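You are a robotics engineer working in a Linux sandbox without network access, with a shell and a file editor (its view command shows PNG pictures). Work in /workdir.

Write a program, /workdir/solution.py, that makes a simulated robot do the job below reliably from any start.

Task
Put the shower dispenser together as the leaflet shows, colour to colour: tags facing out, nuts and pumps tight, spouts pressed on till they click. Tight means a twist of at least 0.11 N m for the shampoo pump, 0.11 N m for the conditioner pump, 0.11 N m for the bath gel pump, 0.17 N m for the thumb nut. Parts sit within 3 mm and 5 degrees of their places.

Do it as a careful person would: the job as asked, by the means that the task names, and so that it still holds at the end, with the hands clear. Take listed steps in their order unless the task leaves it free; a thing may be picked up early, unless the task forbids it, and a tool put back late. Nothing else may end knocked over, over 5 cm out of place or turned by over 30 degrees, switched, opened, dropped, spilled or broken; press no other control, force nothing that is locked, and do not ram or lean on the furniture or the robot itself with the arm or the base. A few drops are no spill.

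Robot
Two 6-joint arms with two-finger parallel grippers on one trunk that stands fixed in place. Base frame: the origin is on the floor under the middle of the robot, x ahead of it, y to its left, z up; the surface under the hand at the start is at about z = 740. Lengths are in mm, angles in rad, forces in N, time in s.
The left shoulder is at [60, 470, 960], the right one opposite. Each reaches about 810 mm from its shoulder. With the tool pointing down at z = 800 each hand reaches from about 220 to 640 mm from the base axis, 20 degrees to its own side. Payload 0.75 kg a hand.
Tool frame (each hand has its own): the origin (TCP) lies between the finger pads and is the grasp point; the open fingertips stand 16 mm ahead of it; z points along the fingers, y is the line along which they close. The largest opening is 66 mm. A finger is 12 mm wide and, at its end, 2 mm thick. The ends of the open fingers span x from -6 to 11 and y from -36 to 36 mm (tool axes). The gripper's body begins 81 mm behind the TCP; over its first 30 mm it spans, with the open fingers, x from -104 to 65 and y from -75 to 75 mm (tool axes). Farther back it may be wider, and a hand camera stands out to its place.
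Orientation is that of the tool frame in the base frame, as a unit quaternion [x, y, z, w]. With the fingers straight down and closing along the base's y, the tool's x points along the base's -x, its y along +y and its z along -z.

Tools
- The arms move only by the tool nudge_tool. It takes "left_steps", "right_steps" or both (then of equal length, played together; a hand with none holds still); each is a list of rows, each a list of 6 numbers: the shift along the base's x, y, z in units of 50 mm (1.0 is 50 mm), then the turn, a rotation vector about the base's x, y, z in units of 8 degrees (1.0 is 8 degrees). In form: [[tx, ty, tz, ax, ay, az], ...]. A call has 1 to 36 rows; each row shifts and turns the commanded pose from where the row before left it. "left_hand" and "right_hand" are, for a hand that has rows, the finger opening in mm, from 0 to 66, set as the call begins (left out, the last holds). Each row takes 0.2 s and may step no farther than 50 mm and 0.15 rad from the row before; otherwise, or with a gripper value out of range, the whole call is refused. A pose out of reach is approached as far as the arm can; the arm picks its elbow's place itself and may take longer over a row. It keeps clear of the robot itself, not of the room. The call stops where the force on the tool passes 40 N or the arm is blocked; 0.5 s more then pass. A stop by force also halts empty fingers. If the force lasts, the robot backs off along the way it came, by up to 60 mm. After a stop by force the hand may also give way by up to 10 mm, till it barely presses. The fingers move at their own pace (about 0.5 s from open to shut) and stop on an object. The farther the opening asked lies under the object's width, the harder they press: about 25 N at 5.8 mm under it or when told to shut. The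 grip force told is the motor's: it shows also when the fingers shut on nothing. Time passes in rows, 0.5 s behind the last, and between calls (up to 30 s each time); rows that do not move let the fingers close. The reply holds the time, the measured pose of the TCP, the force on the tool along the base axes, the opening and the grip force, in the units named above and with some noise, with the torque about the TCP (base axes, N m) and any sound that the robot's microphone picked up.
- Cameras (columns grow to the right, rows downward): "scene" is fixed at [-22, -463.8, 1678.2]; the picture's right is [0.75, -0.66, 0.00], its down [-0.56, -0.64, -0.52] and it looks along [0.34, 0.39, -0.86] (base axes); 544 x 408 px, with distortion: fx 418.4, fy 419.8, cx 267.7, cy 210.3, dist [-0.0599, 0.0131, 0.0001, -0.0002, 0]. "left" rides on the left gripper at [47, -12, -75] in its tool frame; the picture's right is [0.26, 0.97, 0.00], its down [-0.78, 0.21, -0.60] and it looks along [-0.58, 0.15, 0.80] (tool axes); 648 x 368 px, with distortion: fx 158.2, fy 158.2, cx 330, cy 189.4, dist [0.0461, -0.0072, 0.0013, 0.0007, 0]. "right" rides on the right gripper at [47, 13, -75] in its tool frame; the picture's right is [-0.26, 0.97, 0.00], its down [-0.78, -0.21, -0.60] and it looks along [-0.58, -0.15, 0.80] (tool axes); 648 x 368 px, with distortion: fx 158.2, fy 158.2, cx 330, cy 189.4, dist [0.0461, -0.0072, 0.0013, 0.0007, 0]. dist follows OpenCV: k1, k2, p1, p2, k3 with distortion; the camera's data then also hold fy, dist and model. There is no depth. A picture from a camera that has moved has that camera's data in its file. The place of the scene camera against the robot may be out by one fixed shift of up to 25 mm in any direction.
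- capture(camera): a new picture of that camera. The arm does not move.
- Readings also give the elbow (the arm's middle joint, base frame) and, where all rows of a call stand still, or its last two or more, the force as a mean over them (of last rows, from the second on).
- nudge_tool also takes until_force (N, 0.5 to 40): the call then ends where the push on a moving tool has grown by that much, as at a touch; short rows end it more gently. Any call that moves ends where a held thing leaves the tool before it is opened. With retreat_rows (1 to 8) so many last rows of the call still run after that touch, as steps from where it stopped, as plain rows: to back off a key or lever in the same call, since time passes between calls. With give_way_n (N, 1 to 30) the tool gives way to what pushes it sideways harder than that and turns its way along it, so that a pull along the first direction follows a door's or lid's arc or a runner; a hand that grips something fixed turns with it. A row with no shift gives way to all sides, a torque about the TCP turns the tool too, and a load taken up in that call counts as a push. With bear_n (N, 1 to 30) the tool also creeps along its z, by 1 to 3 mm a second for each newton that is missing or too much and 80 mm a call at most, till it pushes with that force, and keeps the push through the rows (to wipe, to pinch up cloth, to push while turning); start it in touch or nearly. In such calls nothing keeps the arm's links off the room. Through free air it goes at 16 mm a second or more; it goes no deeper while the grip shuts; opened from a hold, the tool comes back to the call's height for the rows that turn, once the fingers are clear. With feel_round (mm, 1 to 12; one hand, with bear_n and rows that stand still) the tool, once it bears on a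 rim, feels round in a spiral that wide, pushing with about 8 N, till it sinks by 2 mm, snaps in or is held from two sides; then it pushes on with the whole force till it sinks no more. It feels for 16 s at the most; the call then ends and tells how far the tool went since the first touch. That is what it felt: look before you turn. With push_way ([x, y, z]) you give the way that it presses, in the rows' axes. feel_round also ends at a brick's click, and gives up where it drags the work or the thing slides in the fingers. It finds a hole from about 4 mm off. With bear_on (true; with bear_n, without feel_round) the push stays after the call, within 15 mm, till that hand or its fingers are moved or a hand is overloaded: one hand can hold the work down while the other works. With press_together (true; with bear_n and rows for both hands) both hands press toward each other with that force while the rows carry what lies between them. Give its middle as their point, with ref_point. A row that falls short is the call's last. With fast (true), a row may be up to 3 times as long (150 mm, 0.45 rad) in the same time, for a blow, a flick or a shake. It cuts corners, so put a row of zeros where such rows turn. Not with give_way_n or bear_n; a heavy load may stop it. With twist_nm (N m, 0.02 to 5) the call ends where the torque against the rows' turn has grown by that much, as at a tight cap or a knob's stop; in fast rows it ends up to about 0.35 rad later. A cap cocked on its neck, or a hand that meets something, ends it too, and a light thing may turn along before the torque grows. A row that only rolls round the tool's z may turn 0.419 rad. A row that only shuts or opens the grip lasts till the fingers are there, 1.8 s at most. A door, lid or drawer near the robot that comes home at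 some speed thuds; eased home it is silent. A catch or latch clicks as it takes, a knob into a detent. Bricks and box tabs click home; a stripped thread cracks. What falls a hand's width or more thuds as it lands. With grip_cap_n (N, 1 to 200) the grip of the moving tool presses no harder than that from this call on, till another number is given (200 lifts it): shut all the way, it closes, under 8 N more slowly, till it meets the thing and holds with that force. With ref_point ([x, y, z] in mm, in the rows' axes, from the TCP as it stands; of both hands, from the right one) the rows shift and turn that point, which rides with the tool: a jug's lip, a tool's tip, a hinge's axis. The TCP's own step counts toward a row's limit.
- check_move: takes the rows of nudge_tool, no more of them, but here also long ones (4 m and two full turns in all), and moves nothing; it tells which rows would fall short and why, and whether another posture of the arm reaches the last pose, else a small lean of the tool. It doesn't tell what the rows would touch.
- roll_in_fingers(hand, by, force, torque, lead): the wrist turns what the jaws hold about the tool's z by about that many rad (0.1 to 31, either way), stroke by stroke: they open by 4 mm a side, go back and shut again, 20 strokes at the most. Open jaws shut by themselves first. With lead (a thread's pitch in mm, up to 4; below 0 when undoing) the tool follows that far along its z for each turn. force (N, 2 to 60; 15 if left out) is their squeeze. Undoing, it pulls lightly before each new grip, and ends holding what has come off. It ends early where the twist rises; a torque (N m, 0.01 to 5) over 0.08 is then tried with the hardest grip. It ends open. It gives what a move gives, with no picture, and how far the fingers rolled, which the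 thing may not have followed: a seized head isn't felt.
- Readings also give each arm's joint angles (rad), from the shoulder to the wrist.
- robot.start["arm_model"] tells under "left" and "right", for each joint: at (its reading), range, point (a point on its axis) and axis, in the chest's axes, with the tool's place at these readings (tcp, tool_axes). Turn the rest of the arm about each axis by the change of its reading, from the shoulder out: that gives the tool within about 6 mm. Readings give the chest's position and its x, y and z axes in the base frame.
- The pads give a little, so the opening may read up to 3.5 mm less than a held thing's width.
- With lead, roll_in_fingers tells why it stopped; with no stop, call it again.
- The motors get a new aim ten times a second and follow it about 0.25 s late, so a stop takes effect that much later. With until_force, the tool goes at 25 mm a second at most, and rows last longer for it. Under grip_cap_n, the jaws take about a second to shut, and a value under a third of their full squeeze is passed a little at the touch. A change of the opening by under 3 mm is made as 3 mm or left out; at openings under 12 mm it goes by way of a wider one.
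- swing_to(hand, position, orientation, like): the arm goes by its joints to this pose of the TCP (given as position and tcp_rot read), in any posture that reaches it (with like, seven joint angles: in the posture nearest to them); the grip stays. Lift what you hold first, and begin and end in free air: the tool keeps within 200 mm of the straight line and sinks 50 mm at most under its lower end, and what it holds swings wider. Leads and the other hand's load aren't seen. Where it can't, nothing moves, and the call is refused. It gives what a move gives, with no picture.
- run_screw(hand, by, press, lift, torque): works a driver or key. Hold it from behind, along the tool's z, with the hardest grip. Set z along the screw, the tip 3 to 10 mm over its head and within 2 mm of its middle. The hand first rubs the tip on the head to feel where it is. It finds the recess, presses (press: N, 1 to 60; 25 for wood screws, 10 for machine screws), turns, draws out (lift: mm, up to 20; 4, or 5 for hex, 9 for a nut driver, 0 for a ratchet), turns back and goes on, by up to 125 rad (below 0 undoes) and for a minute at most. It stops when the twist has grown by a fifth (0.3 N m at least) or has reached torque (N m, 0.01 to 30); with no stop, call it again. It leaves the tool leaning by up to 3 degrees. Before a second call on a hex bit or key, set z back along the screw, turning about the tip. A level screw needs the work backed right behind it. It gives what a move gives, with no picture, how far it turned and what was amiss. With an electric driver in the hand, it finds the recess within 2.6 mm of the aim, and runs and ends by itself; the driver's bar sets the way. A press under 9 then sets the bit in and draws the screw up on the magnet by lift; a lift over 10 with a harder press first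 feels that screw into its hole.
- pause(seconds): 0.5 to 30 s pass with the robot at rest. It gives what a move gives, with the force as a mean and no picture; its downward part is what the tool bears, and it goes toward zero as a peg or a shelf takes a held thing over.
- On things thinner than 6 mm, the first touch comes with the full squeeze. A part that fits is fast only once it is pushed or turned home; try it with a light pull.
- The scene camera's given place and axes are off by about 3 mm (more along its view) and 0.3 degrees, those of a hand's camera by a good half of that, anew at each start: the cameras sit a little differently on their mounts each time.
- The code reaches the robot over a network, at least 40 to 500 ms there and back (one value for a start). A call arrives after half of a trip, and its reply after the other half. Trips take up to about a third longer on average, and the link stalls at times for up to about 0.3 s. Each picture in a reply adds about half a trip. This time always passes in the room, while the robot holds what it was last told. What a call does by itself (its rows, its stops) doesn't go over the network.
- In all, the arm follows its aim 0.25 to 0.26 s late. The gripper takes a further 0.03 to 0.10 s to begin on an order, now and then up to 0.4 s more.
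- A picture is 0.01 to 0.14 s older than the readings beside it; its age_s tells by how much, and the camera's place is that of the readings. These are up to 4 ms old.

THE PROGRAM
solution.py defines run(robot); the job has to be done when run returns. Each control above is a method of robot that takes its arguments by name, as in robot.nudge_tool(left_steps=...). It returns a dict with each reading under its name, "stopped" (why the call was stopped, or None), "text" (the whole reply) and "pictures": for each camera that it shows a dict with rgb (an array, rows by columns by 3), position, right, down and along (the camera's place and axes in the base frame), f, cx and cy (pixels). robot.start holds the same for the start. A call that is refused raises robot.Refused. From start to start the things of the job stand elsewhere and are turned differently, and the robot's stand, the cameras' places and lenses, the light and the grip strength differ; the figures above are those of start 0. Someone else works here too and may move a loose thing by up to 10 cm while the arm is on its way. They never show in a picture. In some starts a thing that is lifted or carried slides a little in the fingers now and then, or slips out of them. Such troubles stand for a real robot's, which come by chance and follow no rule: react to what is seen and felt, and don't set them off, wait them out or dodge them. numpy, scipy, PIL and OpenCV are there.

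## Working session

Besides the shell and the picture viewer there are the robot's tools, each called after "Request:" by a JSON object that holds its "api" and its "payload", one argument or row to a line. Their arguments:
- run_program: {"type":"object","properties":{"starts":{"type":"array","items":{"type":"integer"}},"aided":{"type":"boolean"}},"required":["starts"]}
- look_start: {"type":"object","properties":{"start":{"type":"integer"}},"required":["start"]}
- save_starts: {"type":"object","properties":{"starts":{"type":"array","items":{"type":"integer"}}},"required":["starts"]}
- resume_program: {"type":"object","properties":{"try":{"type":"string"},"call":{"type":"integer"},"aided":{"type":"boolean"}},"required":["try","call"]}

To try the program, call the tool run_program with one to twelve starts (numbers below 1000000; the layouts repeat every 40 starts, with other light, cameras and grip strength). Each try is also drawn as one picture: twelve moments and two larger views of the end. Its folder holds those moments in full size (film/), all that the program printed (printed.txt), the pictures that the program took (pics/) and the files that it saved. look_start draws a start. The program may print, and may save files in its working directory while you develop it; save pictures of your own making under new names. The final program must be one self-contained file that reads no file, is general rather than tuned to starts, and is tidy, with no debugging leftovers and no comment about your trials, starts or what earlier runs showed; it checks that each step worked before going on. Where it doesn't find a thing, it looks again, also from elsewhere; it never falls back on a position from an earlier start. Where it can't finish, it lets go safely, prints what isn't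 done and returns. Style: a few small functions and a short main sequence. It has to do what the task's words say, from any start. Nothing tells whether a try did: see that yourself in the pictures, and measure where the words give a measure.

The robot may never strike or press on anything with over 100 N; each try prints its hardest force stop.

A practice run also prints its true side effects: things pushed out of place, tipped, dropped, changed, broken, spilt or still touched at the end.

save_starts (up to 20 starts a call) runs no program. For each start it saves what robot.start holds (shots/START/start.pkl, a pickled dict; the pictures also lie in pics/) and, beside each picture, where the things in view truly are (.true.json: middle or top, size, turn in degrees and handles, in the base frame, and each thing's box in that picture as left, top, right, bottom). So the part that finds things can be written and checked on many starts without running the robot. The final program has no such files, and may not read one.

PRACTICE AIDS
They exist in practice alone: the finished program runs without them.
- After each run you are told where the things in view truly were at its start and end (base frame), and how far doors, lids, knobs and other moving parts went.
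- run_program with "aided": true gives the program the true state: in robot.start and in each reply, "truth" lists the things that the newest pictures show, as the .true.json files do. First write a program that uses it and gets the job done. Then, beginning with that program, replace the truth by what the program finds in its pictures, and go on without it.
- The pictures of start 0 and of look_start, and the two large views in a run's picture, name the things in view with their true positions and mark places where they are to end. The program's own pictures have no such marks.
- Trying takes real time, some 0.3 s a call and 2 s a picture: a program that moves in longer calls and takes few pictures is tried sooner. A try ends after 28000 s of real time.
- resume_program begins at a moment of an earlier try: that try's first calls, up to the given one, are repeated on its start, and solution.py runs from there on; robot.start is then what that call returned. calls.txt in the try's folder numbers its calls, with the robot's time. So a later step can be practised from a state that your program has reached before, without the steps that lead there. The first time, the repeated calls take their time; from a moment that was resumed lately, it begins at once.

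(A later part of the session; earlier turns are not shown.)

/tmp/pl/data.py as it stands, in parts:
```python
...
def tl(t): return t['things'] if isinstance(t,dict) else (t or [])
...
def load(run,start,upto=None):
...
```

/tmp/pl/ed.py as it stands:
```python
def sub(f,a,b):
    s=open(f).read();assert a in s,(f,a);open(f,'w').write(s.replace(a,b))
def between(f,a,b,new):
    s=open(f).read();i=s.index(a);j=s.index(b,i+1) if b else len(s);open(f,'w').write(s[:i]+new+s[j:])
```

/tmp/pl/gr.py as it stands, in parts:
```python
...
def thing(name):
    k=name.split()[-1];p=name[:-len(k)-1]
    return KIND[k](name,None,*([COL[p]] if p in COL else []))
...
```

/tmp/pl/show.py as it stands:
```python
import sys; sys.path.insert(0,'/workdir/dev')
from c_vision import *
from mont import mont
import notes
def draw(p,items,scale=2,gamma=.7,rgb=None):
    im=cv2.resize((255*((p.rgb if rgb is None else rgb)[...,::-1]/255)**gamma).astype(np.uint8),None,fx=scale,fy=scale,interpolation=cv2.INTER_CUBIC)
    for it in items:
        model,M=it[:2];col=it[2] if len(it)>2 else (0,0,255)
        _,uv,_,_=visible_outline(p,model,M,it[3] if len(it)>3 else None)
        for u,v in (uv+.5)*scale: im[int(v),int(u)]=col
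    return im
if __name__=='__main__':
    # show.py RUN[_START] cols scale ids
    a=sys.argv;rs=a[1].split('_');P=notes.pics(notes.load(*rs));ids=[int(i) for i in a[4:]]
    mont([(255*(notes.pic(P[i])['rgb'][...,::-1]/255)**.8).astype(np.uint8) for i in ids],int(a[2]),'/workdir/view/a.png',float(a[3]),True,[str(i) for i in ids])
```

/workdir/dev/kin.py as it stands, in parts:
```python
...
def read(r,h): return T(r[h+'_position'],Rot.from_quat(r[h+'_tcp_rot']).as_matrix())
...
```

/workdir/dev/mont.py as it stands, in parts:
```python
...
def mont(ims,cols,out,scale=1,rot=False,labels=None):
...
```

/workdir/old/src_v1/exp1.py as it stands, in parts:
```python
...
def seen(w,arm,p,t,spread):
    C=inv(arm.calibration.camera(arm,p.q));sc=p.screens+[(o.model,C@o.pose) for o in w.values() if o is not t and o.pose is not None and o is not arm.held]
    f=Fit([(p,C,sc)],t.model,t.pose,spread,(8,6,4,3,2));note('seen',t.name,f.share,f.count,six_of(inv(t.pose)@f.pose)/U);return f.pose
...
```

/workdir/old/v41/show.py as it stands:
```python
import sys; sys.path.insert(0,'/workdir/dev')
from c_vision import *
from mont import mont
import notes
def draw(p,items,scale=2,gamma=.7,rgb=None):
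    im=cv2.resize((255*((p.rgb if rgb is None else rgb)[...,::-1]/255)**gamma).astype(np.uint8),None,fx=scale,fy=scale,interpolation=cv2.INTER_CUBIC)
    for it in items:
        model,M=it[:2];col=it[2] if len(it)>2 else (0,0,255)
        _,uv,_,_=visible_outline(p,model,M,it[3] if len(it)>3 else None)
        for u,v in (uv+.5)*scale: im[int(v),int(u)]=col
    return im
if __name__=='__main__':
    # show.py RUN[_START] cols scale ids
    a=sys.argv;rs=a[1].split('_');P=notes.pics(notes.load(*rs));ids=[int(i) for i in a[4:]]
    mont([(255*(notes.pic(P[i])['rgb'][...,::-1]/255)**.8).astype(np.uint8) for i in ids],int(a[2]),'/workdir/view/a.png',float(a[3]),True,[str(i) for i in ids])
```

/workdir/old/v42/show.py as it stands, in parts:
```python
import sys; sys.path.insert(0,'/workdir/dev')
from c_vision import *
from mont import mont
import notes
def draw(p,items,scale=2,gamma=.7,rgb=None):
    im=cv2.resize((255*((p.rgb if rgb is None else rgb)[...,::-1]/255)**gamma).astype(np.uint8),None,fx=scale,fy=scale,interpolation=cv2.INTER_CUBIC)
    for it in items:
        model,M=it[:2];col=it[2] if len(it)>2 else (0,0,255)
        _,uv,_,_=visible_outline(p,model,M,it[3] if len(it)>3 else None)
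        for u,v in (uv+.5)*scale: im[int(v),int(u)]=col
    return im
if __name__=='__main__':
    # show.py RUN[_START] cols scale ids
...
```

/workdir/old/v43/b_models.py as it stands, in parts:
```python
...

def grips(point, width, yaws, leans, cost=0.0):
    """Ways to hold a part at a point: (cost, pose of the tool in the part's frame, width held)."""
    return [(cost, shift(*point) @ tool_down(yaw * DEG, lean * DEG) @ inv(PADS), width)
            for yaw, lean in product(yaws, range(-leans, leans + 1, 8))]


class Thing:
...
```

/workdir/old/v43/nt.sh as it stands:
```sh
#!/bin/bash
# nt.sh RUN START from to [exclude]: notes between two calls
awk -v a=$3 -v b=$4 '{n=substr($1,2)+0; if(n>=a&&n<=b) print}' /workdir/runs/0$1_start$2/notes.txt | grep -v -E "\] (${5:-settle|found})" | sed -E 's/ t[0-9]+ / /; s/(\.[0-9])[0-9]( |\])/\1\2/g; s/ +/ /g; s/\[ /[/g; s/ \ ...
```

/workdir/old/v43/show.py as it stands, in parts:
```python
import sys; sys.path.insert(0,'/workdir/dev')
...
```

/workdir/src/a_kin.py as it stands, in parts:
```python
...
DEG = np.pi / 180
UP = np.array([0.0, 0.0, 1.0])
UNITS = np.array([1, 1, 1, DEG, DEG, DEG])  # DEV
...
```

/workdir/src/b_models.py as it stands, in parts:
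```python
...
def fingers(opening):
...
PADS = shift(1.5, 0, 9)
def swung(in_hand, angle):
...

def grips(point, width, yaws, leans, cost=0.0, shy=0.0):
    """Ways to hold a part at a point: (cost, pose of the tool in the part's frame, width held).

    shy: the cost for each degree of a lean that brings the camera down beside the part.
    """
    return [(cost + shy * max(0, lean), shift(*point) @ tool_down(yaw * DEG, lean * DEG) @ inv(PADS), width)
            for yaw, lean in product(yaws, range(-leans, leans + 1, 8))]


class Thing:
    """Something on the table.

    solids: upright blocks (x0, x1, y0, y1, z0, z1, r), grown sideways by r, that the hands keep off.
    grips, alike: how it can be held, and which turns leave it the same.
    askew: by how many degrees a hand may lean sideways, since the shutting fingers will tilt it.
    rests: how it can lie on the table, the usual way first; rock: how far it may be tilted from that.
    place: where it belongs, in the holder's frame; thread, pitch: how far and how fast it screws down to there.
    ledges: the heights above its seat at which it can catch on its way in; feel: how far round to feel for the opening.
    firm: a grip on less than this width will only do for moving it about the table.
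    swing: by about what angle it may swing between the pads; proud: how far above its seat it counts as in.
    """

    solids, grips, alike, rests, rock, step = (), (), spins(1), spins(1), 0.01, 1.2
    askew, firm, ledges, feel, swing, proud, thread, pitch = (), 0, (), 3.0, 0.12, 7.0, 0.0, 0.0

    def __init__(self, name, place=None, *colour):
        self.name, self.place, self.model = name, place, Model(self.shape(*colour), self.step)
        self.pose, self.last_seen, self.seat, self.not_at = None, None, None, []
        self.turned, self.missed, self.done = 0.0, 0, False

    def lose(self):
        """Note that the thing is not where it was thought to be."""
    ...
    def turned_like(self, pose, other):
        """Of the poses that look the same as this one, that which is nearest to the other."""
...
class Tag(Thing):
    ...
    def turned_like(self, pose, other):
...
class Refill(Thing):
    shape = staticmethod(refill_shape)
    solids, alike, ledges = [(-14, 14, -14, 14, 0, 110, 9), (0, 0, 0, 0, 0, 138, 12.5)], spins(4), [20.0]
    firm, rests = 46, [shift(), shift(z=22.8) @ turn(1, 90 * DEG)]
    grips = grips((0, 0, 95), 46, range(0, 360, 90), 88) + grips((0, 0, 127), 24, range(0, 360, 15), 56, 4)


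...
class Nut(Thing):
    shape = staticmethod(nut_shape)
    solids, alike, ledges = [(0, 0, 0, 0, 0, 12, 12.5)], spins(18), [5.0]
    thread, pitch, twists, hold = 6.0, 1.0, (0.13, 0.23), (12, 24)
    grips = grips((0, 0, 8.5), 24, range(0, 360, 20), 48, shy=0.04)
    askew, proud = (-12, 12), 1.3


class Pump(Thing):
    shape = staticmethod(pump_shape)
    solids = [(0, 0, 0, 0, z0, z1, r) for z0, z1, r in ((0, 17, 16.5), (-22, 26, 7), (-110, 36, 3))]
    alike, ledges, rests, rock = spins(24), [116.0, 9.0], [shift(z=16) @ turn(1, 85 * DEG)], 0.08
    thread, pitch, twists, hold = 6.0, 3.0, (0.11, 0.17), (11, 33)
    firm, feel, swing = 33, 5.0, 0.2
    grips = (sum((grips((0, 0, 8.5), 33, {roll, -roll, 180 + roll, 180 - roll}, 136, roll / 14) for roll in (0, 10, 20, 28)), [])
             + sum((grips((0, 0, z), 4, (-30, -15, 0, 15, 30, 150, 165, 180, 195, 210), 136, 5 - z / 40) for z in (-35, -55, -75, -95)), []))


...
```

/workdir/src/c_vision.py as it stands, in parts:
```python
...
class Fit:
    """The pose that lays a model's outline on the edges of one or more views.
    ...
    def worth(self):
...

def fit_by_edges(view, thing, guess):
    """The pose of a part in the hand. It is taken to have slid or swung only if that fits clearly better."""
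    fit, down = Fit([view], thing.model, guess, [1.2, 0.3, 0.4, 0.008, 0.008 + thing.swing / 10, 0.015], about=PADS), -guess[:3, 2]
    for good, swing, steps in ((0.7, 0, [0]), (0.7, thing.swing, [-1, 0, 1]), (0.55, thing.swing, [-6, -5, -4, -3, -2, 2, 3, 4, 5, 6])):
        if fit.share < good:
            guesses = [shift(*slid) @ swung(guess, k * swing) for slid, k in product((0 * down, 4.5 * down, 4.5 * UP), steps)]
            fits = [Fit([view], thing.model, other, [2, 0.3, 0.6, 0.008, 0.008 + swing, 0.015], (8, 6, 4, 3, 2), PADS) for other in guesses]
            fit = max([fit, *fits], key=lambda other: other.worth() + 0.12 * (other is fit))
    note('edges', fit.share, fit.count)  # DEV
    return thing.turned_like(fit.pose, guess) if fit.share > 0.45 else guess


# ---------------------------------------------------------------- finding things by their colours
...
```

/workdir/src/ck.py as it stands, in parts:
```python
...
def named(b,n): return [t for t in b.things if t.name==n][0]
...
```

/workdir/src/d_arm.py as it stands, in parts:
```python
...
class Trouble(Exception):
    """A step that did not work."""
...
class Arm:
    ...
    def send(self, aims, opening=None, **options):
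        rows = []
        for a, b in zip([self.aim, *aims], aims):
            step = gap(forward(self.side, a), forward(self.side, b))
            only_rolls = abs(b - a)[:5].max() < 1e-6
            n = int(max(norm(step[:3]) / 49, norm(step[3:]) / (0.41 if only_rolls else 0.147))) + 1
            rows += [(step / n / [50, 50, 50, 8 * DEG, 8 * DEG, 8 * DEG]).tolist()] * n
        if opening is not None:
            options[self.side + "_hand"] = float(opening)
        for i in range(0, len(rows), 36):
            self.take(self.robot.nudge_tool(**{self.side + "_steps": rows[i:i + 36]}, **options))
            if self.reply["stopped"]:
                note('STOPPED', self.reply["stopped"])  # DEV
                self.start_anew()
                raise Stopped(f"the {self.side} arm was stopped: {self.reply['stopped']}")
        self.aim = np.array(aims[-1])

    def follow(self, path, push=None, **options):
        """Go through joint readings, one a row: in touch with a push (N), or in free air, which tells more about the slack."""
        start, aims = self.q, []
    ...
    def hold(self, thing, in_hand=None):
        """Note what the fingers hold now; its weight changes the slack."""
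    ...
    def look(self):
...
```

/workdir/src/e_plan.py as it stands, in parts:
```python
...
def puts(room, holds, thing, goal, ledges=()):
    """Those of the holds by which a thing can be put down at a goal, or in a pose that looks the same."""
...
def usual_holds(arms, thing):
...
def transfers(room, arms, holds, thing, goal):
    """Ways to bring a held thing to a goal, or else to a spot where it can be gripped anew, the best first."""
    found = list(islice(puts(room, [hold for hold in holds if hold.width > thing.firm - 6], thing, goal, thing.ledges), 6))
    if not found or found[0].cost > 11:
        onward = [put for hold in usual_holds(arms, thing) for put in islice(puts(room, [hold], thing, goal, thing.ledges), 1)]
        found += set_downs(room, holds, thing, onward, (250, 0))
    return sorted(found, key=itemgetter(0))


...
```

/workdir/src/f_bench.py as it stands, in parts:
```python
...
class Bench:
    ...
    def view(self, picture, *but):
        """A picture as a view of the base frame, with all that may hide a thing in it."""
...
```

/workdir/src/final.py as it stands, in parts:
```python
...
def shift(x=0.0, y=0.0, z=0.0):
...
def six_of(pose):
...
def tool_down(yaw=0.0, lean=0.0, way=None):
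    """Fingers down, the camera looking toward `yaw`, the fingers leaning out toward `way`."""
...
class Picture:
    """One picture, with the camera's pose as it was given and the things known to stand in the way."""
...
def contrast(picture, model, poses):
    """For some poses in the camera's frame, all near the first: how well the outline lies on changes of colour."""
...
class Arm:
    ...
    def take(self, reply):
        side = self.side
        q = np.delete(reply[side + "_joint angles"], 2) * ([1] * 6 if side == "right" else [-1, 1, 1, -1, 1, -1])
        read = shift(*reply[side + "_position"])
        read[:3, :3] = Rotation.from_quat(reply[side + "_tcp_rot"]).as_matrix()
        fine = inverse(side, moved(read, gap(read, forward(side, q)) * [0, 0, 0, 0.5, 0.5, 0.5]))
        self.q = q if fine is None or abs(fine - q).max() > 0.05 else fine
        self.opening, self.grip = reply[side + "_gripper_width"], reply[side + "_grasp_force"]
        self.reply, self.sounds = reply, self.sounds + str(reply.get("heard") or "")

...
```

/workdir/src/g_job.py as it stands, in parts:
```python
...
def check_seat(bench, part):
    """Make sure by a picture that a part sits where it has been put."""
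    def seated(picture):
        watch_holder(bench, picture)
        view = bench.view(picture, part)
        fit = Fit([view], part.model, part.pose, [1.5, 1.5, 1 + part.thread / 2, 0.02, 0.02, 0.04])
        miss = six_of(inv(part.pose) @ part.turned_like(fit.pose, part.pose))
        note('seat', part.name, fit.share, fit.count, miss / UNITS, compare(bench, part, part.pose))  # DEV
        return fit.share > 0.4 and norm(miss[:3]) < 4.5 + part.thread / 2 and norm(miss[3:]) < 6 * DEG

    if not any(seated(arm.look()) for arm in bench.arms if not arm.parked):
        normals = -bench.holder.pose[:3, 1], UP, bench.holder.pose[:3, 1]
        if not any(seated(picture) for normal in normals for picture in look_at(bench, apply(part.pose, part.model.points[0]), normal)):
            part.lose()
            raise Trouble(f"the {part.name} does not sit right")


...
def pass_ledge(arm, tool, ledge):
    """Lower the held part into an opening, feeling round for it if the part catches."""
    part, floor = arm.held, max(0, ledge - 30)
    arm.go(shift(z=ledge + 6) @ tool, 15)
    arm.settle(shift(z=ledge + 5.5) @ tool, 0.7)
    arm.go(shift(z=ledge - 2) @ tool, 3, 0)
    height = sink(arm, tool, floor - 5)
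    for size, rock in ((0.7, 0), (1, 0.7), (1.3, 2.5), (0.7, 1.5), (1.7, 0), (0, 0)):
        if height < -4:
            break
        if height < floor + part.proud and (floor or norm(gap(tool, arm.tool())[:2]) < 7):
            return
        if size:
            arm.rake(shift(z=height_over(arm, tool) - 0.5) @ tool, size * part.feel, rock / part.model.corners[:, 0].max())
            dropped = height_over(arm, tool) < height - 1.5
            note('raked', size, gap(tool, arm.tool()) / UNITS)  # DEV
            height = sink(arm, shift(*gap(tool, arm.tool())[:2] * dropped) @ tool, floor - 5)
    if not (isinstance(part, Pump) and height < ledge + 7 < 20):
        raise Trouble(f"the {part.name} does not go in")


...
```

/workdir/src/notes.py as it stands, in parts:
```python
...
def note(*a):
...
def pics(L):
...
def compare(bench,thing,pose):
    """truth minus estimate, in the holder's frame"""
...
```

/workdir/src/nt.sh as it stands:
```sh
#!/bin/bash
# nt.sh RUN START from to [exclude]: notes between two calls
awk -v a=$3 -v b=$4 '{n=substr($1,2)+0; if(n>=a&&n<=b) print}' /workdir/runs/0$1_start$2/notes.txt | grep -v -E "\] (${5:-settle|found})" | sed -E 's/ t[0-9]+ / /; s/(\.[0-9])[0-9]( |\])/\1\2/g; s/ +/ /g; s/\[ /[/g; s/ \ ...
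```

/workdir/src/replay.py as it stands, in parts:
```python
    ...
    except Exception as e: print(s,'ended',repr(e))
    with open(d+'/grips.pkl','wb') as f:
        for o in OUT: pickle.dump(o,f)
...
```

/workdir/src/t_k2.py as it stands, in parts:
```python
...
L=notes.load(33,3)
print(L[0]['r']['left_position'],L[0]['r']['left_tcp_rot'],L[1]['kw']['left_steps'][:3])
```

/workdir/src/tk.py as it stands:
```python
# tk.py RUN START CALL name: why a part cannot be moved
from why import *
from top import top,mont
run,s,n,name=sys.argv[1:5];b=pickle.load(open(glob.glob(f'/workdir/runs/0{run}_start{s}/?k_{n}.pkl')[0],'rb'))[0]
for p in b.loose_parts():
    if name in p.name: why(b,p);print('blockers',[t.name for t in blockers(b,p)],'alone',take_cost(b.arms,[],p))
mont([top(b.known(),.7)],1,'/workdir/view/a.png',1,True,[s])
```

```bash
cd /workdir/src; export OMP_NUM_THREADS=1; grep -n TROUBLE ../runs/045_start106/notes.txt | cut -c1-140; n=$(grep TROUBLE ../runs/045_start106/notes.txt | head -1 | sed -E 's/\[([0-9]+).*/\1/'); ./nt.sh 45 106 $((n-12)) $((n+70)) "settle|edges|in hand" | head -40; cat why.py
```

```text
153:[180 t276 p51] TROUBLE the left arm was stopped: stopped in row 13 (left hand): the held thing left the tool; the commanded pose is now 
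171:[250 t400 p83] TROUBLE no hand can move the conditioner refill
180:[282 t456 p98] TROUBLE no hand can move the conditioner refill
185:[298 t481 p105] TROUBLE no hand can move the conditioner refill
196:[336 t543 p123] TROUBLE no hand can move the conditioner refill
199:[346 t560 p127] TROUBLE no hand can move the conditioner refill
202:[356 t578 p131] TROUBLE no hand can move the conditioner refill
205:[366 t596 p135] TROUBLE no hand can move the conditioner refill
[168 p49] learn 0.9 186 before [0.4 0.5 -0.9 -0.3 -0.7 -0.5] holder [497.0 91.4 1.6] chi 2
[168 p49] seat bath gel refill 0.7 138 [-0.4 -1.2 -1.1 -1.0 0.3 -0.1] TRUE [0.2 0.4 0.] yaw -180 tilt 0
[168 p49] ===== conditioner refill real 333
[168 p49] chose conditioner refill left 1.3 46 [496.8 96.4 748.] 8.0 0
[170 p50] locate conditioner refill 0.9 157 [2.4 1.4 -1.5 0.0 -0.1 -3.2] TRUE [-1.6 -1.8 0.9] yaw 0 tilt 0
[177 p50] grasp 46 45.5 27.8 [-0.1 -0.2 0.6 -0.0 -0.0 0.0]
[180 p51] STOPPED stopped in row 13 (left hand): the held thing left the tool
[180 p51] TROUBLE the left arm was stopped: stopped in row 13 (left hand): the held thing left the tool
[214 p66] edge 235.00
[214 p66] found lock plate [0.3 0.8] [307.5 230.8 751.4 -0.6 0.0 88.6]
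[214 p66] found shampoo refill [0.6 0.9] [550.4 413.2 740.3 -0.2 -0.0 0.6]
[214 p66] found shampoo pump [0.3 0.8] [487.7 -317.5 762.7 -22.7 79.0 26.3]
[214 p66] found conditioner pump [0.6 0.9] [318. -356.4 757.6 33.8 78.2 -37.7]
[214 p66] found bath gel pump [0.5 0.8] [321.3 -178.1 757.1 37.1 77.0 -41.7]
[214 p66] found shampoo spout [0.7 0.9] [557.9 -480.5 741.7 -0.0 0.0 -132.1]
[214 p66] found conditioner spout [0.8 0.8] [423.4 -156.4 739.4 -0.0 -0.0 -47.2]
[214 p66] found thumb nut [0.3 0.9] [519.7 -49.0 740.4 -0.0 -0.0 14.3]
[214 p66] found thumb nut [0.3 0.9] [456.3 -20.1 739.0 0.0 -0.0 -0.]
[214 p66] found bath gel spout [0.8 0.6] [498.5 -157.7 740.1 -0.0 -0.0 162.2]
[234 p75] found conditioner refill [0.1 0.7] [460.7 73.7 762.8 11.9 89.4 -11.9]
[236 p76] locate conditioner refill 0.1 4 [17.9 18.3 0.0 -0. -0. 27.5] TRUE [-25. -55.8 42.1] yaw 20 tilt 71
[242 p79] found conditioner refill [0.5 0.3] [539.4 40.0 762.5 37.7 84.2 -37.6]
[244 p80] locate conditioner refill 0.0 8 [-25.6 13.3 -0.0 0.0 0.0 -7.7] TRUE [-30. -3. 15.7] yaw 134 tilt 106
[248 p82] found conditioner refill [0.6 0.5] [466.0 8.3 760.3 15.7 89.1 -15.5]
[250 p83] locate conditioner refill 0.6 139 [0.7 3.4 0.9 -0.0 -0.2 -0.6] TRUE [-2. -0.2 7.6] yaw -147 tilt 90
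[250 p83] TROUBLE no hand can move the conditioner refill
from ck import *
import time
def why(b,p):
    room=b.room(p);G=b.calibration.holder()@p.place@shift(z=p.thread);t=time.time()
    tk=list(takes(room,all_holds(b.arms,p),p,p.pose));print(p.name,six_of(p.pose)/UNITS,'takes',len(tk),[(h.arm.side[0],h.width,round(h.cost,1)) for h in tk[:3]],'puts',[(h.arm.side[0],round(h.cost,1)) for h in islice(puts(room,all_holds(b.arms,p),p,G,p.ledges),3)],round(time.time()-t,1))
    for c in transfers(room,b.arms,tk,p,G):
        a=c.arm;load=load_points(p,inv(c.grip));t=time.time()
        print('  ',a.side,c.width,round(c.cost,1),c.pose[:3,3].round(),'way',c.then.way.round(),'free',[round(room.clearance(a,q,c.width,load),1) for q in(above(c.then),above(c))],bool(route(room,a,above(c.then),above(c),c.width,p,inv(c.grip))),bool(route(b.room(),a,a.q,above(c.then),c.width+WIDE)),round(time.time()-t,1))
if __name__=='__main__':
    for s,n in((61,'conditioner pump'),(79,'shampoo pump'),(75,'shampoo tag')):
        b=ck(40,s);why(b,named(b,n))
    b=ck(40,61);a=b.arms[1];room=b.room();t=time.time()
    for _ in range(200): room.clearance(a,a.q,30)
    print((time.time()-t)/200)
```

```bash
cd /workdir/src; export OMP_NUM_THREADS=1; python3 tk.py 45 106 250 "conditioner refill"; python3 show.py 45_106 2 0.8 79 80 82 83
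```

```text
conditioner refill [466.76  11.83 761.31  16.23  88.86 -16.09] takes 0 [] puts [('l', np.float64(0.7)), ('l', np.float64(0.7)), ('l', np.float64(0.7))] 0.1
blockers [] alone 99.0
```

View /workdir/view/a.png

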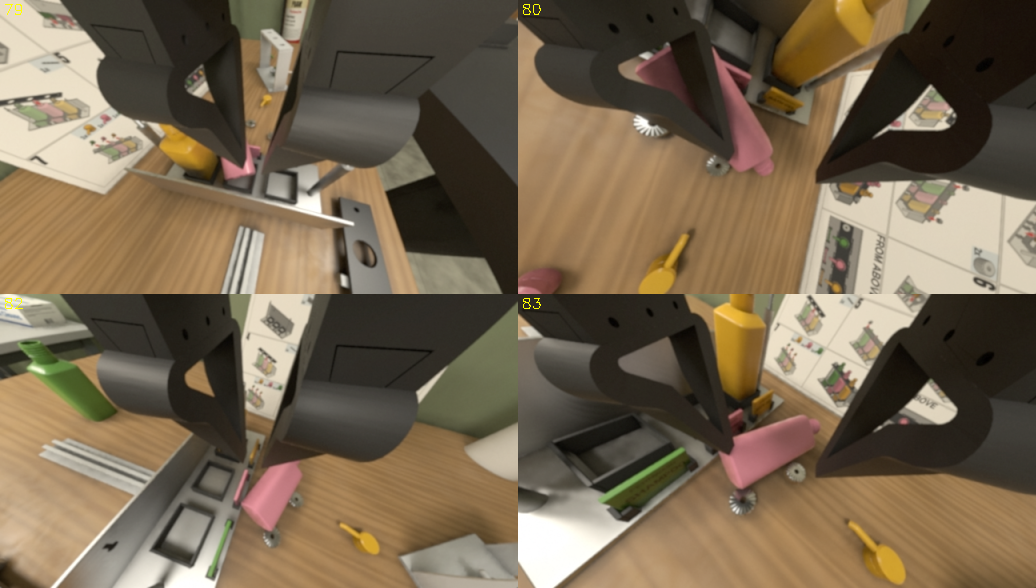

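```bash
cd /workdir/src; export OMP_NUM_THREADS=1; cat /tmp/r1 /tmp/r2; cat > slips.py <<'E'
from data import *
import glob,sys
N=0
for d in sorted(glob.glob('/workdir/runs/0*_start*/log.pkl')):
    run,s=d.split('/')[-2].split('_start')
    if int(run)<int(sys.argv[1]): continue
    N+=1
    if 'left the tool' not in open(d.replace('log.pkl','notes.txt')).read(): continue
    L=notes.load(run,s);T=open(d.replace('log.pkl','notes.txt')).read().split('\n')
    for k,l in enumerate(L):
        if 'left the tool' in str(l['r'].get('stopped')):
            side='left' if 'left_steps' in l['kw'] else 'right'
            pre=[t for t in T if t.startswith('[') and int(t[1:].split()[0])<=l['n']]
            ch=[t for t in pre if ' chose ' in t][-1].split('chose ')[1];name=ch.split(' '+side)[0];g=[t for t in pre if ' grasp ' in t][-1]
            end=[t for m in L[k+3:k+40] for t in tl(m['r'].get('truth')) if t['name']==name][:1]
            print(run,s,l['n'],name,'dt',round(l['r']['time']-float(g.split()[1][1:])),'calls',l['n']-int(g[1:].split()[0]),np.round(l['r'][side+'_position']),[(t['centre'],t['tilt']) for t in end])
print(N)
E
python3 slips.py 34
```

```text
104 51
105 53
Stopped: no hand can move the conditioner refill. Not done: shampoo refill, conditioner refill, lock plate, thumb nut, thumb nut, shampoo pump, conditioner pump, bath gel pump, shampoo spout, conditioner spout, bath gel spout
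106 13
Stopped: the shampoo pump is not to be seen. Not done: shampoo pump, shampoo spout, conditioner spout, bath gel spout
107 41
108 48
Stopped: the shampoo pump is not to be seen. Not done: shampoo pump, conditioner pump, bath gel pump, shampoo spout, conditioner spout, bath gel spout
109 36
036 40 145 conditioner refill dt 2 calls 1 [348. 162. 899.] [([344.0, 167.0, 809.0], 0)]
039 16 719 bath gel pump dt 146 calls 63 [547. -20. 890.] [([567.0, -15.0, 848.0], 5)]
039 90 345 thumb nut dt 155 calls 82 [501. -37. 772.] [([487.0, -33.0, 746.0], 0)]
040 76 164 conditioner refill dt 2 calls 1 [511. 165. 887.] [([507.0, 172.0, 809.0], 0)]
040 77 94 conditioner tag dt 6 calls 3 [398. -31. 830.] [([349.0, -30.0, 742.0], 90)]
040 79 144 bath gel refill dt 2 calls 1 [478. 436. 899.] [([461.0, 435.0, 809.0], 0)]
043 44 209 lock plate dt 5 calls 3 [399. 325. 931.] [([322.0, 381.0, 755.0], 0)]
043 44 442 bath gel pump dt 6 calls 3 [ 358. -128.  887.] [([400.0, -197.0, 751.0], 83)]
043 46 594 bath gel pump dt 2 calls 1 [ 388. -347.  821.] [([339.0, -333.0, 760.0], 93)]
043 71 177 conditioner refill dt 1 calls 1 [597. 148. 891.] [([594.0, 144.0, 809.0], 0)]
043 71 387 thumb nut dt 2 calls 3 [ 497. -278.  797.] [([543.0, 99.0, 873.0], 0)]
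045 106 180 conditioner refill dt 6 calls 3 [498.  98. 938.] [([525.0, 50.0, 805.0], 71)]
045 107 704 shampoo pump dt 58 calls 27 [366. -52. 923.] [([372.0, 2.0, 903.0], 51)]
045 41 157 shampoo refill dt 2 calls 1 [346. 504. 920.] [([283.0, 561.0, 763.0], 90)]
045 41 347 thumb nut dt 2 calls 1 [ 331. -533.  801.] [([327.0, -532.0, 746.0], 0)]
045 91 143 thumb nut dt 4 calls 3 [498.  -4. 806.] [([319.0, -264.0, 746.0], 0)]
66
```

```bash
cd /workdir/src; export OMP_NUM_THREADS=1; sleep 100; cat > t_pu.py <<'E'
from stock import *
from show import mont,draw
def grips_of(run,s):
    out=[]
    with open(f'/workdir/runs/{run:03d}_start{s}/grips.pkl','rb') as f:
        try:
            while 1: out.append(pickle.load(f))
        except EOFError: return out
if __name__=='__main__':
  for d in sorted(glob.glob('/workdir/runs/045*/grips.pkl')):
    s=d.split('start')[1].split('/')[0];T=open(d.replace('grips.pkl','notes.txt')).read().split('\n')
    for g in grips_of(45,s):
        if 'pump' in g['name'] and g['args']==():
            down=-g['post'][:3,2];lean=-np.arctan2(-down[0],down[2])/DEG;i=g['pic']
            get=lambda key,p:[t.split(key)[1].strip() for t in T if f' p{p}] {key}' in t]
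            print(s,i,g['side'][0],'lean',round(lean),'y',down[1].round(2),get('edges',i),get('hover',i),'learn',[x[:8] for x in get('learn',i)],'rakes',len(get('raked',i)),len(get('raked',i+1)),get('edges',i+1),[x[5:] for x in get('passed',i+1)])
E
python3 t_pu.py | sed -E "s/TRUE //g; s/yaw -?[0-9]+ //g; s/'//g; s/ +/ /g"
```

```text
101 82 l lean -43 y -0.0 [0.69 104] [[ 0.5 2.7 -5.7] tilt 1] learn [0.69 231] rakes 0 2 [0.70 100] [[ 0.8 2.4 -5.9] tilt 1]
101 90 r lean 56 y 0.0 [0.39 104] [[0.3 4.5 0.4] tilt 1] learn [] rakes 0 1 [0.42 96] [[-0.3 4.1 -0. ] tilt 1]
101 100 r lean -72 y -0.02 [0.74 156] [[ 0.8 2.4 -2.7] tilt 1] learn [0.72 424] rakes 0 1 [0.74 135] [[ 0.5 1.4 -2.7] tilt 1]
102 91 r lean 72 y 0.0 [0.33 79] [[ 1.2 2.2 -0.4] tilt 2] learn [] rakes 0 2 [0.30 70] [[ 0.2 1.4 -0.9] tilt 3]
102 99 r lean 71 y 0.01 [0.47 111] [[ 1.9 -0.5 -1.4] tilt 1] learn [] rakes 0 1 [0.39 87] [[ 1.1 -0.8 -1.2] tilt 3]
102 107 r lean 49 y 0.01 [0.63 192] [[ 0.6 -10.4 -1. ] tilt 4] learn [] rakes 0 5 [0.56 127] [[ -0.3 -13. 1.6] tilt 11]
102 110 r lean 74 y -0.01 [0.44 102] [[ 0. -11.4 -0.4] tilt 4] learn [] rakes 3 5 [0.49 109] [[ -0.8 -15.6 1.2] tilt 11]
104 84 r lean -81 y -0.02 [0.73 167] [[ 0.8 2.5 -2.7] tilt 1] learn [0.70 358] rakes 0 2 [0.75 152] [[ 0.8 2.5 -2.3] tilt 2]
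104 92 r lean 39 y 0.0 [0.54 157] [[ 1. 1.4 -2. ] tilt 1] learn [0.65 114] rakes 0 1 [0.48 109] [[ 1.6 0.8 -2.2] tilt 2]
104 102 r lean -80 y -0.02 [0.77 181] [[ 2. 2.9 -2.3] tilt 1] learn [0.68 456] rakes 0 1 [0.74 151] [[ 1.5 3.1 -2.4] tilt 2]
105 93 r lean -56 y -0.02 [0.72 122] [[-1.3 2.5 -2.6] tilt 2] learn [0.67 232] rakes 0 2 [0.62 96] [[ 0.2 1.4 -2.6] tilt 2]
105 101 r lean -81 y -0.05 [0.64 144] [[-0.5 2.5 -1.9] tilt 2] learn [0.72 479] rakes 0 1 [0.63 121] [[-0.2 2.6 -2.4] tilt 1]
105 110 r lean -79 y -0.02 [0.74 170] [[-0.2 2.9 -2.4] tilt 2] learn [0.72 502] rakes 0 2 [0.76 151] [[ 0.1 2.6 -2.2] tilt 2]
107 93 r lean 79 y -0.0 [0.42 94] [[-2.7 1.4 -3.9] tilt 4] learn [] rakes 2 1 [0.26 59] [[-2. -0.4 -3.6] tilt 1]
107 102 r lean -80 y -0.03 [0.50 118] [[ 1.3 2.4 -1.3] tilt 2] learn [0.72 457] rakes 0 3 [0.41 85] [[ 0.6 1.9 -0.7] tilt 2]
107 110 r lean 80 y -0.0 [0.16 34] [[-4.8 4.3 -1.2] tilt 5] learn [] rakes 2 0 [0.27 59] [[-3. 3.4 -1.6] tilt 2]
108 83 r lean -72 y -0.02 [0.71 148] [[ 1.5 3. -1.2] tilt 1] learn [0.72 316] rakes 0 2 [0.69 125] [[ 0.7 2.4 -0.8] tilt 1]
108 91 r lean -81 y -0.03 [0.67 158] [[ 0.7 3. -1.6] tilt 1] learn [0.75 502] rakes 0 1 [0.60 120] [[ 0.6 1.7 -2. ] tilt 1]
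108 99 r lean -80 y -0.04 [0.71 171] [[ 0.7 2.8 -1.5] tilt 2] learn [0.74 518] rakes 0 1 [0.67 140] [[ 0.3 2.2 -1.1] tilt 1]
109 98 r lean 80 y 0.01 [0.49 107] [[2.3 5.7 0.6] tilt 1] learn [] rakes 1 2 [0.42 95] [[2.7 5. 0.3] tilt 1]
41 99 r lean 79 y 0.01 [0.51 114] [[ 0.7 -0.3 0.2] tilt 2] learn [] rakes 0 1 [0.47 106] [[ 0.7 0. -0. ] tilt 0]
41 107 r lean -88 y -0.01 [0.67 165] [[-1.1 -0.8 -2. ] tilt 2] learn [0.62 269] rakes 0 1 [0.61 129] [[-1.5 -0.7 -2.1] tilt 0]
41 115 r lean -42 y -0.0 [0.57 84] [[ 0.4 -0.4 -5. ] tilt 3] learn [0.68 115] rakes 0 1 [0.55 81] [[ 0.3 -0.4 -4.6] tilt 3]
91 97 r lean 89 y 0.01 [0.46 98] [[1.5 5. 0.1] tilt 2] learn [] rakes 0 1 [0.41 88] [[ 1.7 5.2 -0.3] tilt 1]
91 106 l lean -89 y -0.03 [0.51 126] [[0.1 0. 2.7] tilt 1] learn [0.66 427] rakes 0 0 [0.49 102] [[ 1.1 -0.3 2.7] tilt 1]
91 119 r lean -71 y -0.01 [0.71 154] [[ 1.1 1.1 -3.4] tilt 1] learn [0.78 369] rakes 0 1 [0.76 135] [[ 0.3 0.5 -3.4] tilt 2]
93 94 r lean 64 y 0.0 [0.38 90] [[ 3.4 0.4 -0.4] tilt 1] learn [] rakes 0 0 [0.39 86] [[2.2 0.6 1. ] tilt 0]
93 103 r lean -80 y -0.01 [0.44 100] [[ 1.3 -2. -3.2] tilt 0] learn [0.65 266] rakes 0 2 [0.40 79] [[ 1.1 -1.8 -2.9] tilt 1]
93 115 l lean -64 y 0.03 [0.65 130] [[-0.6 2. -3.2] tilt 0] learn [0.81 356] rakes 0 2 [0.63 112] [[-0.2 1.6 -2.4] tilt 2]
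```

```bash
cd /workdir/src; export OMP_NUM_THREADS=1; cat > t_gr.py <<'E'
from t_pu import *
D=[]
for d in sorted(glob.glob('/workdir/runs/045*/grips.pkl')):
    s=d.split('start')[1].split('/')[0];P=notes.pics(notes.load(45,s));T=open(d.replace('grips.pkl','notes.txt')).read().split('\n')
    for g in grips_of(45,s):
        g['s']=s;g['raw']=P[g['pic']];g['notes']=[t.split('] ',1)[1] for t in T if f" p{g['pic']}] " in t and t.split('] ')[1].split()[0] in('edges','hover','passed')];D.append(g)
pickle.dump(D,open('/workdir/view/grips45.pkl','wb'))
E
python3 t_gr.py; cat > t_gr2.py <<'E'
from t_pu import *
D=pickle.load(open('/workdir/view/grips45.pkl','rb'));b=ck(45,41,0)
def pict(g):
    p=Picture(notes.pic(g['raw']));p.screens=[(fingers(round(g['opening'])),inv(g['mount']))];return p
if __name__=='__main__':
  ims=[];labs=[]
  for g in D:
    t=named(b,g['name'])
    if isinstance(t,(Nut,Spout)): continue
    d=six_of(inv(PADS)@g['post']@inv(g['prior'])@PADS)/UNITS
    if norm(d[:3])>2.5 or norm(d[3:])>3.5:
        p=pict(g);h=inv(g['mount']);print(g['s'],g['pic'],g['name'],g['args'],d.round(0),[contrast(p,t.model,[h@g[k]])[0].round(2) for k in('prior','post')],g['notes'])
        ims.append(draw(p,[(t.model,h@g['prior'],(255,0,0)),(t.model,h@g['post'],(0,0,255))],1)[60:,180:480]);labs.append(f"{g['s']}:{g['pic']}")
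  mont(ims,5,'/workdir/view/a.png',1,True,labs)
E
python3 t_gr2.py | sed -E "s/TRUE //g; s/np.float64//g; s/'//g; s/ +/ /g"
```

```text
101 81 shampoo pump (0.15,) [ 4. -1. 5. -0. 22. -0.] [(0.06), (0.22)] [edges 0.56 85]
102 107 bath gel pump () [-3. 0. 5. 0. -8. -0.] [(0.62), (0.63)] [edges 0.63 192, hover [ 0.6 -10.4 -1. ] yaw 87 tilt 4]
102 108 bath gel pump (0.035,) [-1. 0. 3. 0. -0. -1.] [(0.65), (0.67)] [edges 0.56 127, passed 1.89 [ -0.3 -13. 1.6] yaw 87 tilt 11]
102 109 bath gel pump (0.035,) [-3. -0. -0. 0. 25. -0.] [(0.49), (0.64)] [edges 0.60 104, passed 25.66 [ -0.2 -11.3 4.9] yaw 74 tilt 28]
103 33 bath gel tag () [ -0. 0. -0. 0. -37. 0.] [(0.87), (0.49)] [edges 0.58 60, hover [ 0. 6.2 -2.3] yaw 0 tilt 0]
107 44 conditioner tag (0.035,) [-0. 0. -0. 0. -4. 0.] [(0.45), (0.44)] [edges 0.68 26, passed 3.77 [-0.8 0.9 1. ] yaw 1 tilt 1]
41 74 conditioner pump (0.15,) [ -1. 1. 0. 0. -17. -1.] [(0.06), (0.3)] [edges 0.78 183]
91 99 bath gel pump (0.035,) [ 2. -0. -1. -0. 11. -0.] [(0.41), (0.4)] [edges 0.63 52, passed 10.23 [ 1.3 13.2 0.4] yaw 91 tilt 1]
93 33 shampoo tag (0.035,) [0. 0. 4. 0. 0. 0.] [(0.48), (0.36)] [edges 0.86 32, passed 0.25 [1.6 0.3 3.6] yaw 0 tilt 0]
```

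View /workdir/view/a.png

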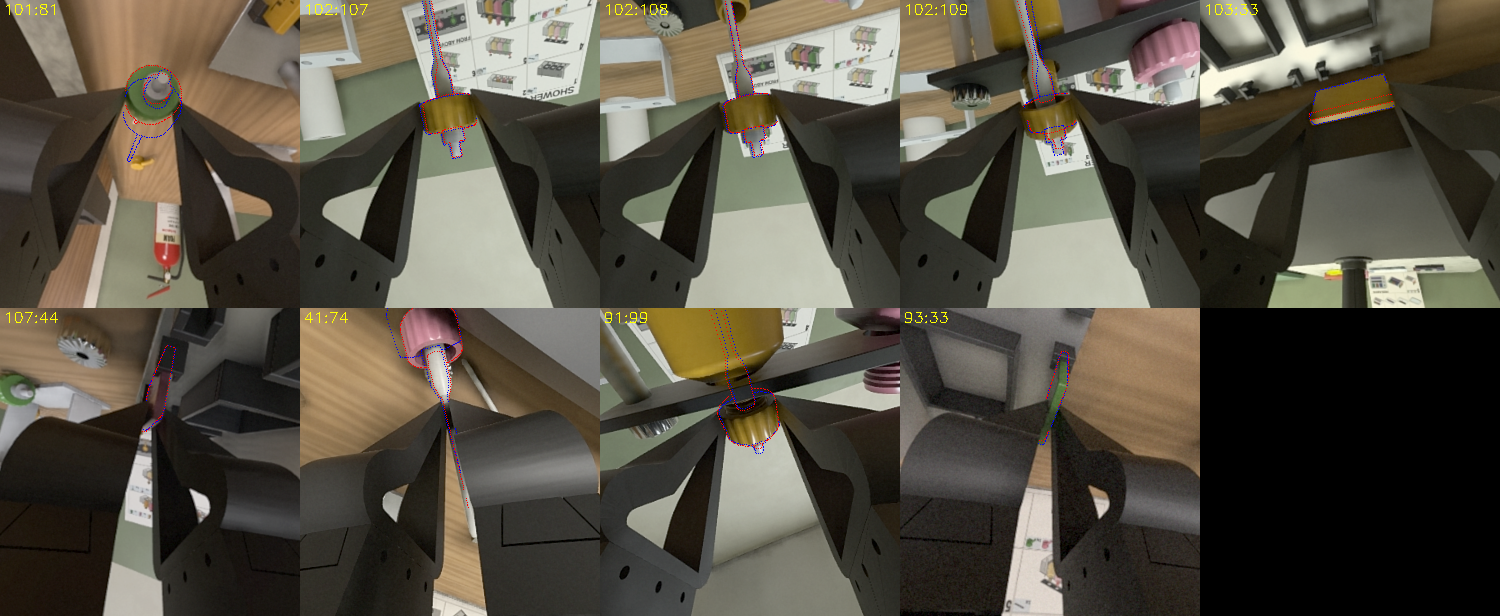

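```bash
cd /workdir/src; export OMP_NUM_THREADS=1; cat > e.py <<'E'
from ed import *
# shy belongs to the put
between('b_models.py',"def grips(","class Thing:",'''def grips(point, width, yaws, leans, cost=0.0):
    """Ways to hold a part at a point: (cost, pose of the tool in the part's frame, width held)."""
    return [(cost, shift(*point) @ tool_down(yaw * DEG, lean * DEG) @ inv(PADS), width) for yaw, lean in product(yaws, range(-leans, leans + 1, 8))]


''')
sub('b_models.py',", 48, shy=0.04)",", 48)")
sub('b_models.py',"    firm: a grip on less than this width will only do for moving it about the table.\n","    firm: a grip on less than this width will only do for moving it about the table.\n    shy: what it costs to put it in with the camera below the hand, from where the holder is not seen.\n")
sub('b_models.py',"askew, firm, ledges, feel, swing, proud, thread, pitch = (), 0, (), 3.0,","askew, firm, shy, ledges, feel, swing, proud, thread, pitch = (), 0, 2.5, (), 3.0,")
sub('b_models.py',"firm, feel, swing = 33, 5.0, 0.2","firm, shy, feel, swing = 33, 12.0, 5.0, 0.2")
sub('b_models.py',"    grips = grips((0, 0, 95), 46, range(0, 360, 90), 88) + grips((0, 0, 127), 24, range(0, 360, 15), 56, 4)\n",
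"""    grips = (grips((0, 0, 95), 46, range(0, 360, 90), 88) + grips((0, 0, 127), 24, range(0, 360, 15), 56, 4)
             + sum((grips((0, 0, z), 46, range(0, 360, 90), 144, 3 + abs(z - 60) / 20) for z in (35, 60, 85)), []))
""")
sub('e_plan.py',"""    found = list(islice(puts(room, [hold for hold in holds if hold.width > thing.firm - 6], thing, goal, thing.ledges), 6))
    if not found or found[0].cost > 11:
        onward = [put for hold in usual_holds(arms, thing) for put in islice(puts(room, [hold], thing, goal, thing.ledges), 1)]
""","""    def direct(some, count):
        firm = [hold._replace(cost=hold.cost + thing.shy * max(0, -hold.grip[2, 0])) for hold in some if hold.width > thing.firm - 6]
        return list(islice(puts(room, firm, thing, goal, thing.ledges), count))

    found = direct(holds, 6)
    if not found or found[0].cost > 11:
        onward = [put for hold in usual_holds(arms, thing) for put in direct([hold], 1)]
""")
between('c_vision.py',"def fit_by_edges","    note('edges'",'''def fit_by_edges(view, thing, guess):
    """The pose of a part in the hand. It is taken to have slid or swung only if that fits clearly better."""
    def sharpness(fit):
        return contrast(view[0], thing.model, [view[1] @ fit.pose])[0]

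    fit, down = Fit([view], thing.model, guess, [1.2, 0.3, 0.4, 0.008, 0.008 + thing.swing / 10, 0.015], about=PADS), -guess[:3, 2]
    for good, swing, steps in ((0.7, 0, [0]), (0.7, thing.swing, [-1, 0, 1]), (0.55, thing.swing, [-6, -5, -4, -3, -2, 2, 3, 4, 5, 6])):
        if fit.share < good:
            guesses = [shift(*slid) @ swung(guess, k * swing) for slid, k in product((0 * down, 4.5 * down, 4.5 * UP), steps)]
            fits = [Fit([view], thing.model, other, [2, 0.3, 0.6, 0.008, 0.008 + swing, 0.015], (8, 6, 4, 3, 2), PADS) for other in guesses]
            fit = max((other for other in fits if other.worth() > fit.worth() + 0.1 and sharpness(other) > sharpness(fit)), key=Fit.worth, default=fit)
''')
sub('d_arm.py',"""        self.aim = np.array(aims[-1])
""","""        self.aim = np.array(aims[-1])
        if any(key.startswith(self.side + " hand out of reach") for key in self.reply):
            raise Trouble(f"the {self.side} arm fell short")
""")
sub('g_job.py',"        if height < -4:\n            break","        if not -4 < height < ledge + 15:\n            break")
sub('g_job.py',"    if not (isinstance(part, Pump) and height < ledge + 7 < 20):","    if not (isinstance(part, Pump) and -4 < height < ledge + 7 < 20):")
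between('g_job.py',"        fit = Fit([view], part.model, part.pose, [1.5,","    if not any(seated(arm.look())",'''        spread = np.array([1.5, 1.5, 1, 0.02, 0.02, 0.04]) * (1 + part.thread / 6)
        fit = max((Fit([view], part.model, shift(z=z) @ part.pose, spread) for z in {0, part.thread}), key=Fit.worth)
        miss = six_of(inv(part.pose) @ part.turned_like(fit.pose, part.pose))
        note('seat', part.name, fit.share, fit.count, miss / UNITS, compare(bench, part, part.pose))  # DEV
        return fit.share > 0.4 and norm(miss[:3]) < 4.5 + 1.3 * part.thread and norm(miss[3:]) < (6 + part.thread) * DEG

''')
E
python3 e.py; cat hook1.py hook2.py; cat dev_wrapper.py; python3 tk.py 45 106 250 "conditioner refill"
```

```text
import g_job,notes
from g_job import *
old=g_job.pass_ledge
def pass_ledge(arm,tool0,ledge):
    if ledge>50: return old(arm,tool0,ledge)
    def rep(*a): note(*a,gap(tool0@arm.in_hand,arm.tool()@arm.in_hand)[:3],notes.where(arm.robot,arm.held.name))
    P=tool0@arm.in_hand;G=inv(arm.in_hand);u=np.r_[unit(P[:2,3]-SHOULDER[arm.side][:2]),0];v=np.cross(UP,u)
    def at(d,z,tilt=0): return moved(P,np.r_[d+z*UP,-v*tilt*DEG])@G
    def h(): return (arm.tool()@arm.in_hand-P)[2,3]
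    c=np.array([-1.2,-1.5,0])*0
    note('u',u)
    for sgn,tilt in ((1,6),(-1,6),(1,0)):
      for du,dv in ((0,0),(0,2),(0,-2),(0,4),(0,-4),(2,1),(-2,-1)):
        d=c+du*u+dv*v
        arm.go(at(d,ledge+8),15)
        arm.go(at(d-4*u*sgn,ledge+7,tilt*sgn),15)
        arm.settle(at(d-4*u*sgn,ledge+6.5,tilt*sgn),1)
        arm.go(at(d-4*u*sgn,ledge+3,tilt*sgn),3,3);z=h()
        arm.follow(arm.path([at(d+k*u*sgn,z,tilt*sgn) for k in np.arange(-4,5.1,1)]),-3*UP+.5*u*sgn);z1=h()
        arm.follow(arm.path([at(d+5*u*sgn,z1-1,tilt*sgn*k) for k in (.75,.5,.25,0)]),-3*UP)
        rep(sgn,tilt,du,dv,round(z,1),round(z1,1))
    raise SystemError
g_job.pass_ledge=pass_ledge
import g_job,os,notes
from g_job import *
def th(bench,n):
    T=bench.robot.last.get('truth');T=T['things'] if isinstance(T,dict) else (T or [])
    return [(t['centre'],t['yaw'],t['tilt']) for t in T if n in t['name']]
old=g_job.drag
def drag(bench,thing,hold,way):
    n=g_job.note;g_job.note=lambda *a:n(*a,th(bench,thing.name))
    try: old(bench,thing,hold,way);g_job.note('dragged',six_of(way[-1])/UNITS,six_of(bench.known() and thing.pose)/UNITS)
    finally: g_job.note=n
def assemble(bench):
    checkpoint(bench,bench.holder);make_room(bench)
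    for p in bench.steps[4]:
        if p.pose is not None: lay_bare(bench,p)
g_job.assemble=assemble;g_job.drag=drag
import sys; sys.path.insert(0,'/workdir/src')
import notes, traceback
def run(robot):
    import exp
    try: exp.run(notes.Logged(robot))
    except Exception: notes.note(traceback.format_exc())
conditioner refill [466.76  11.83 761.31  16.23  88.86 -16.09] takes 0 [] puts [('l', np.float64(0.7)), ('l', np.float64(0.7)), ('l', np.float64(0.7))] 0.2
blockers [] alone 4.176586154025253
```

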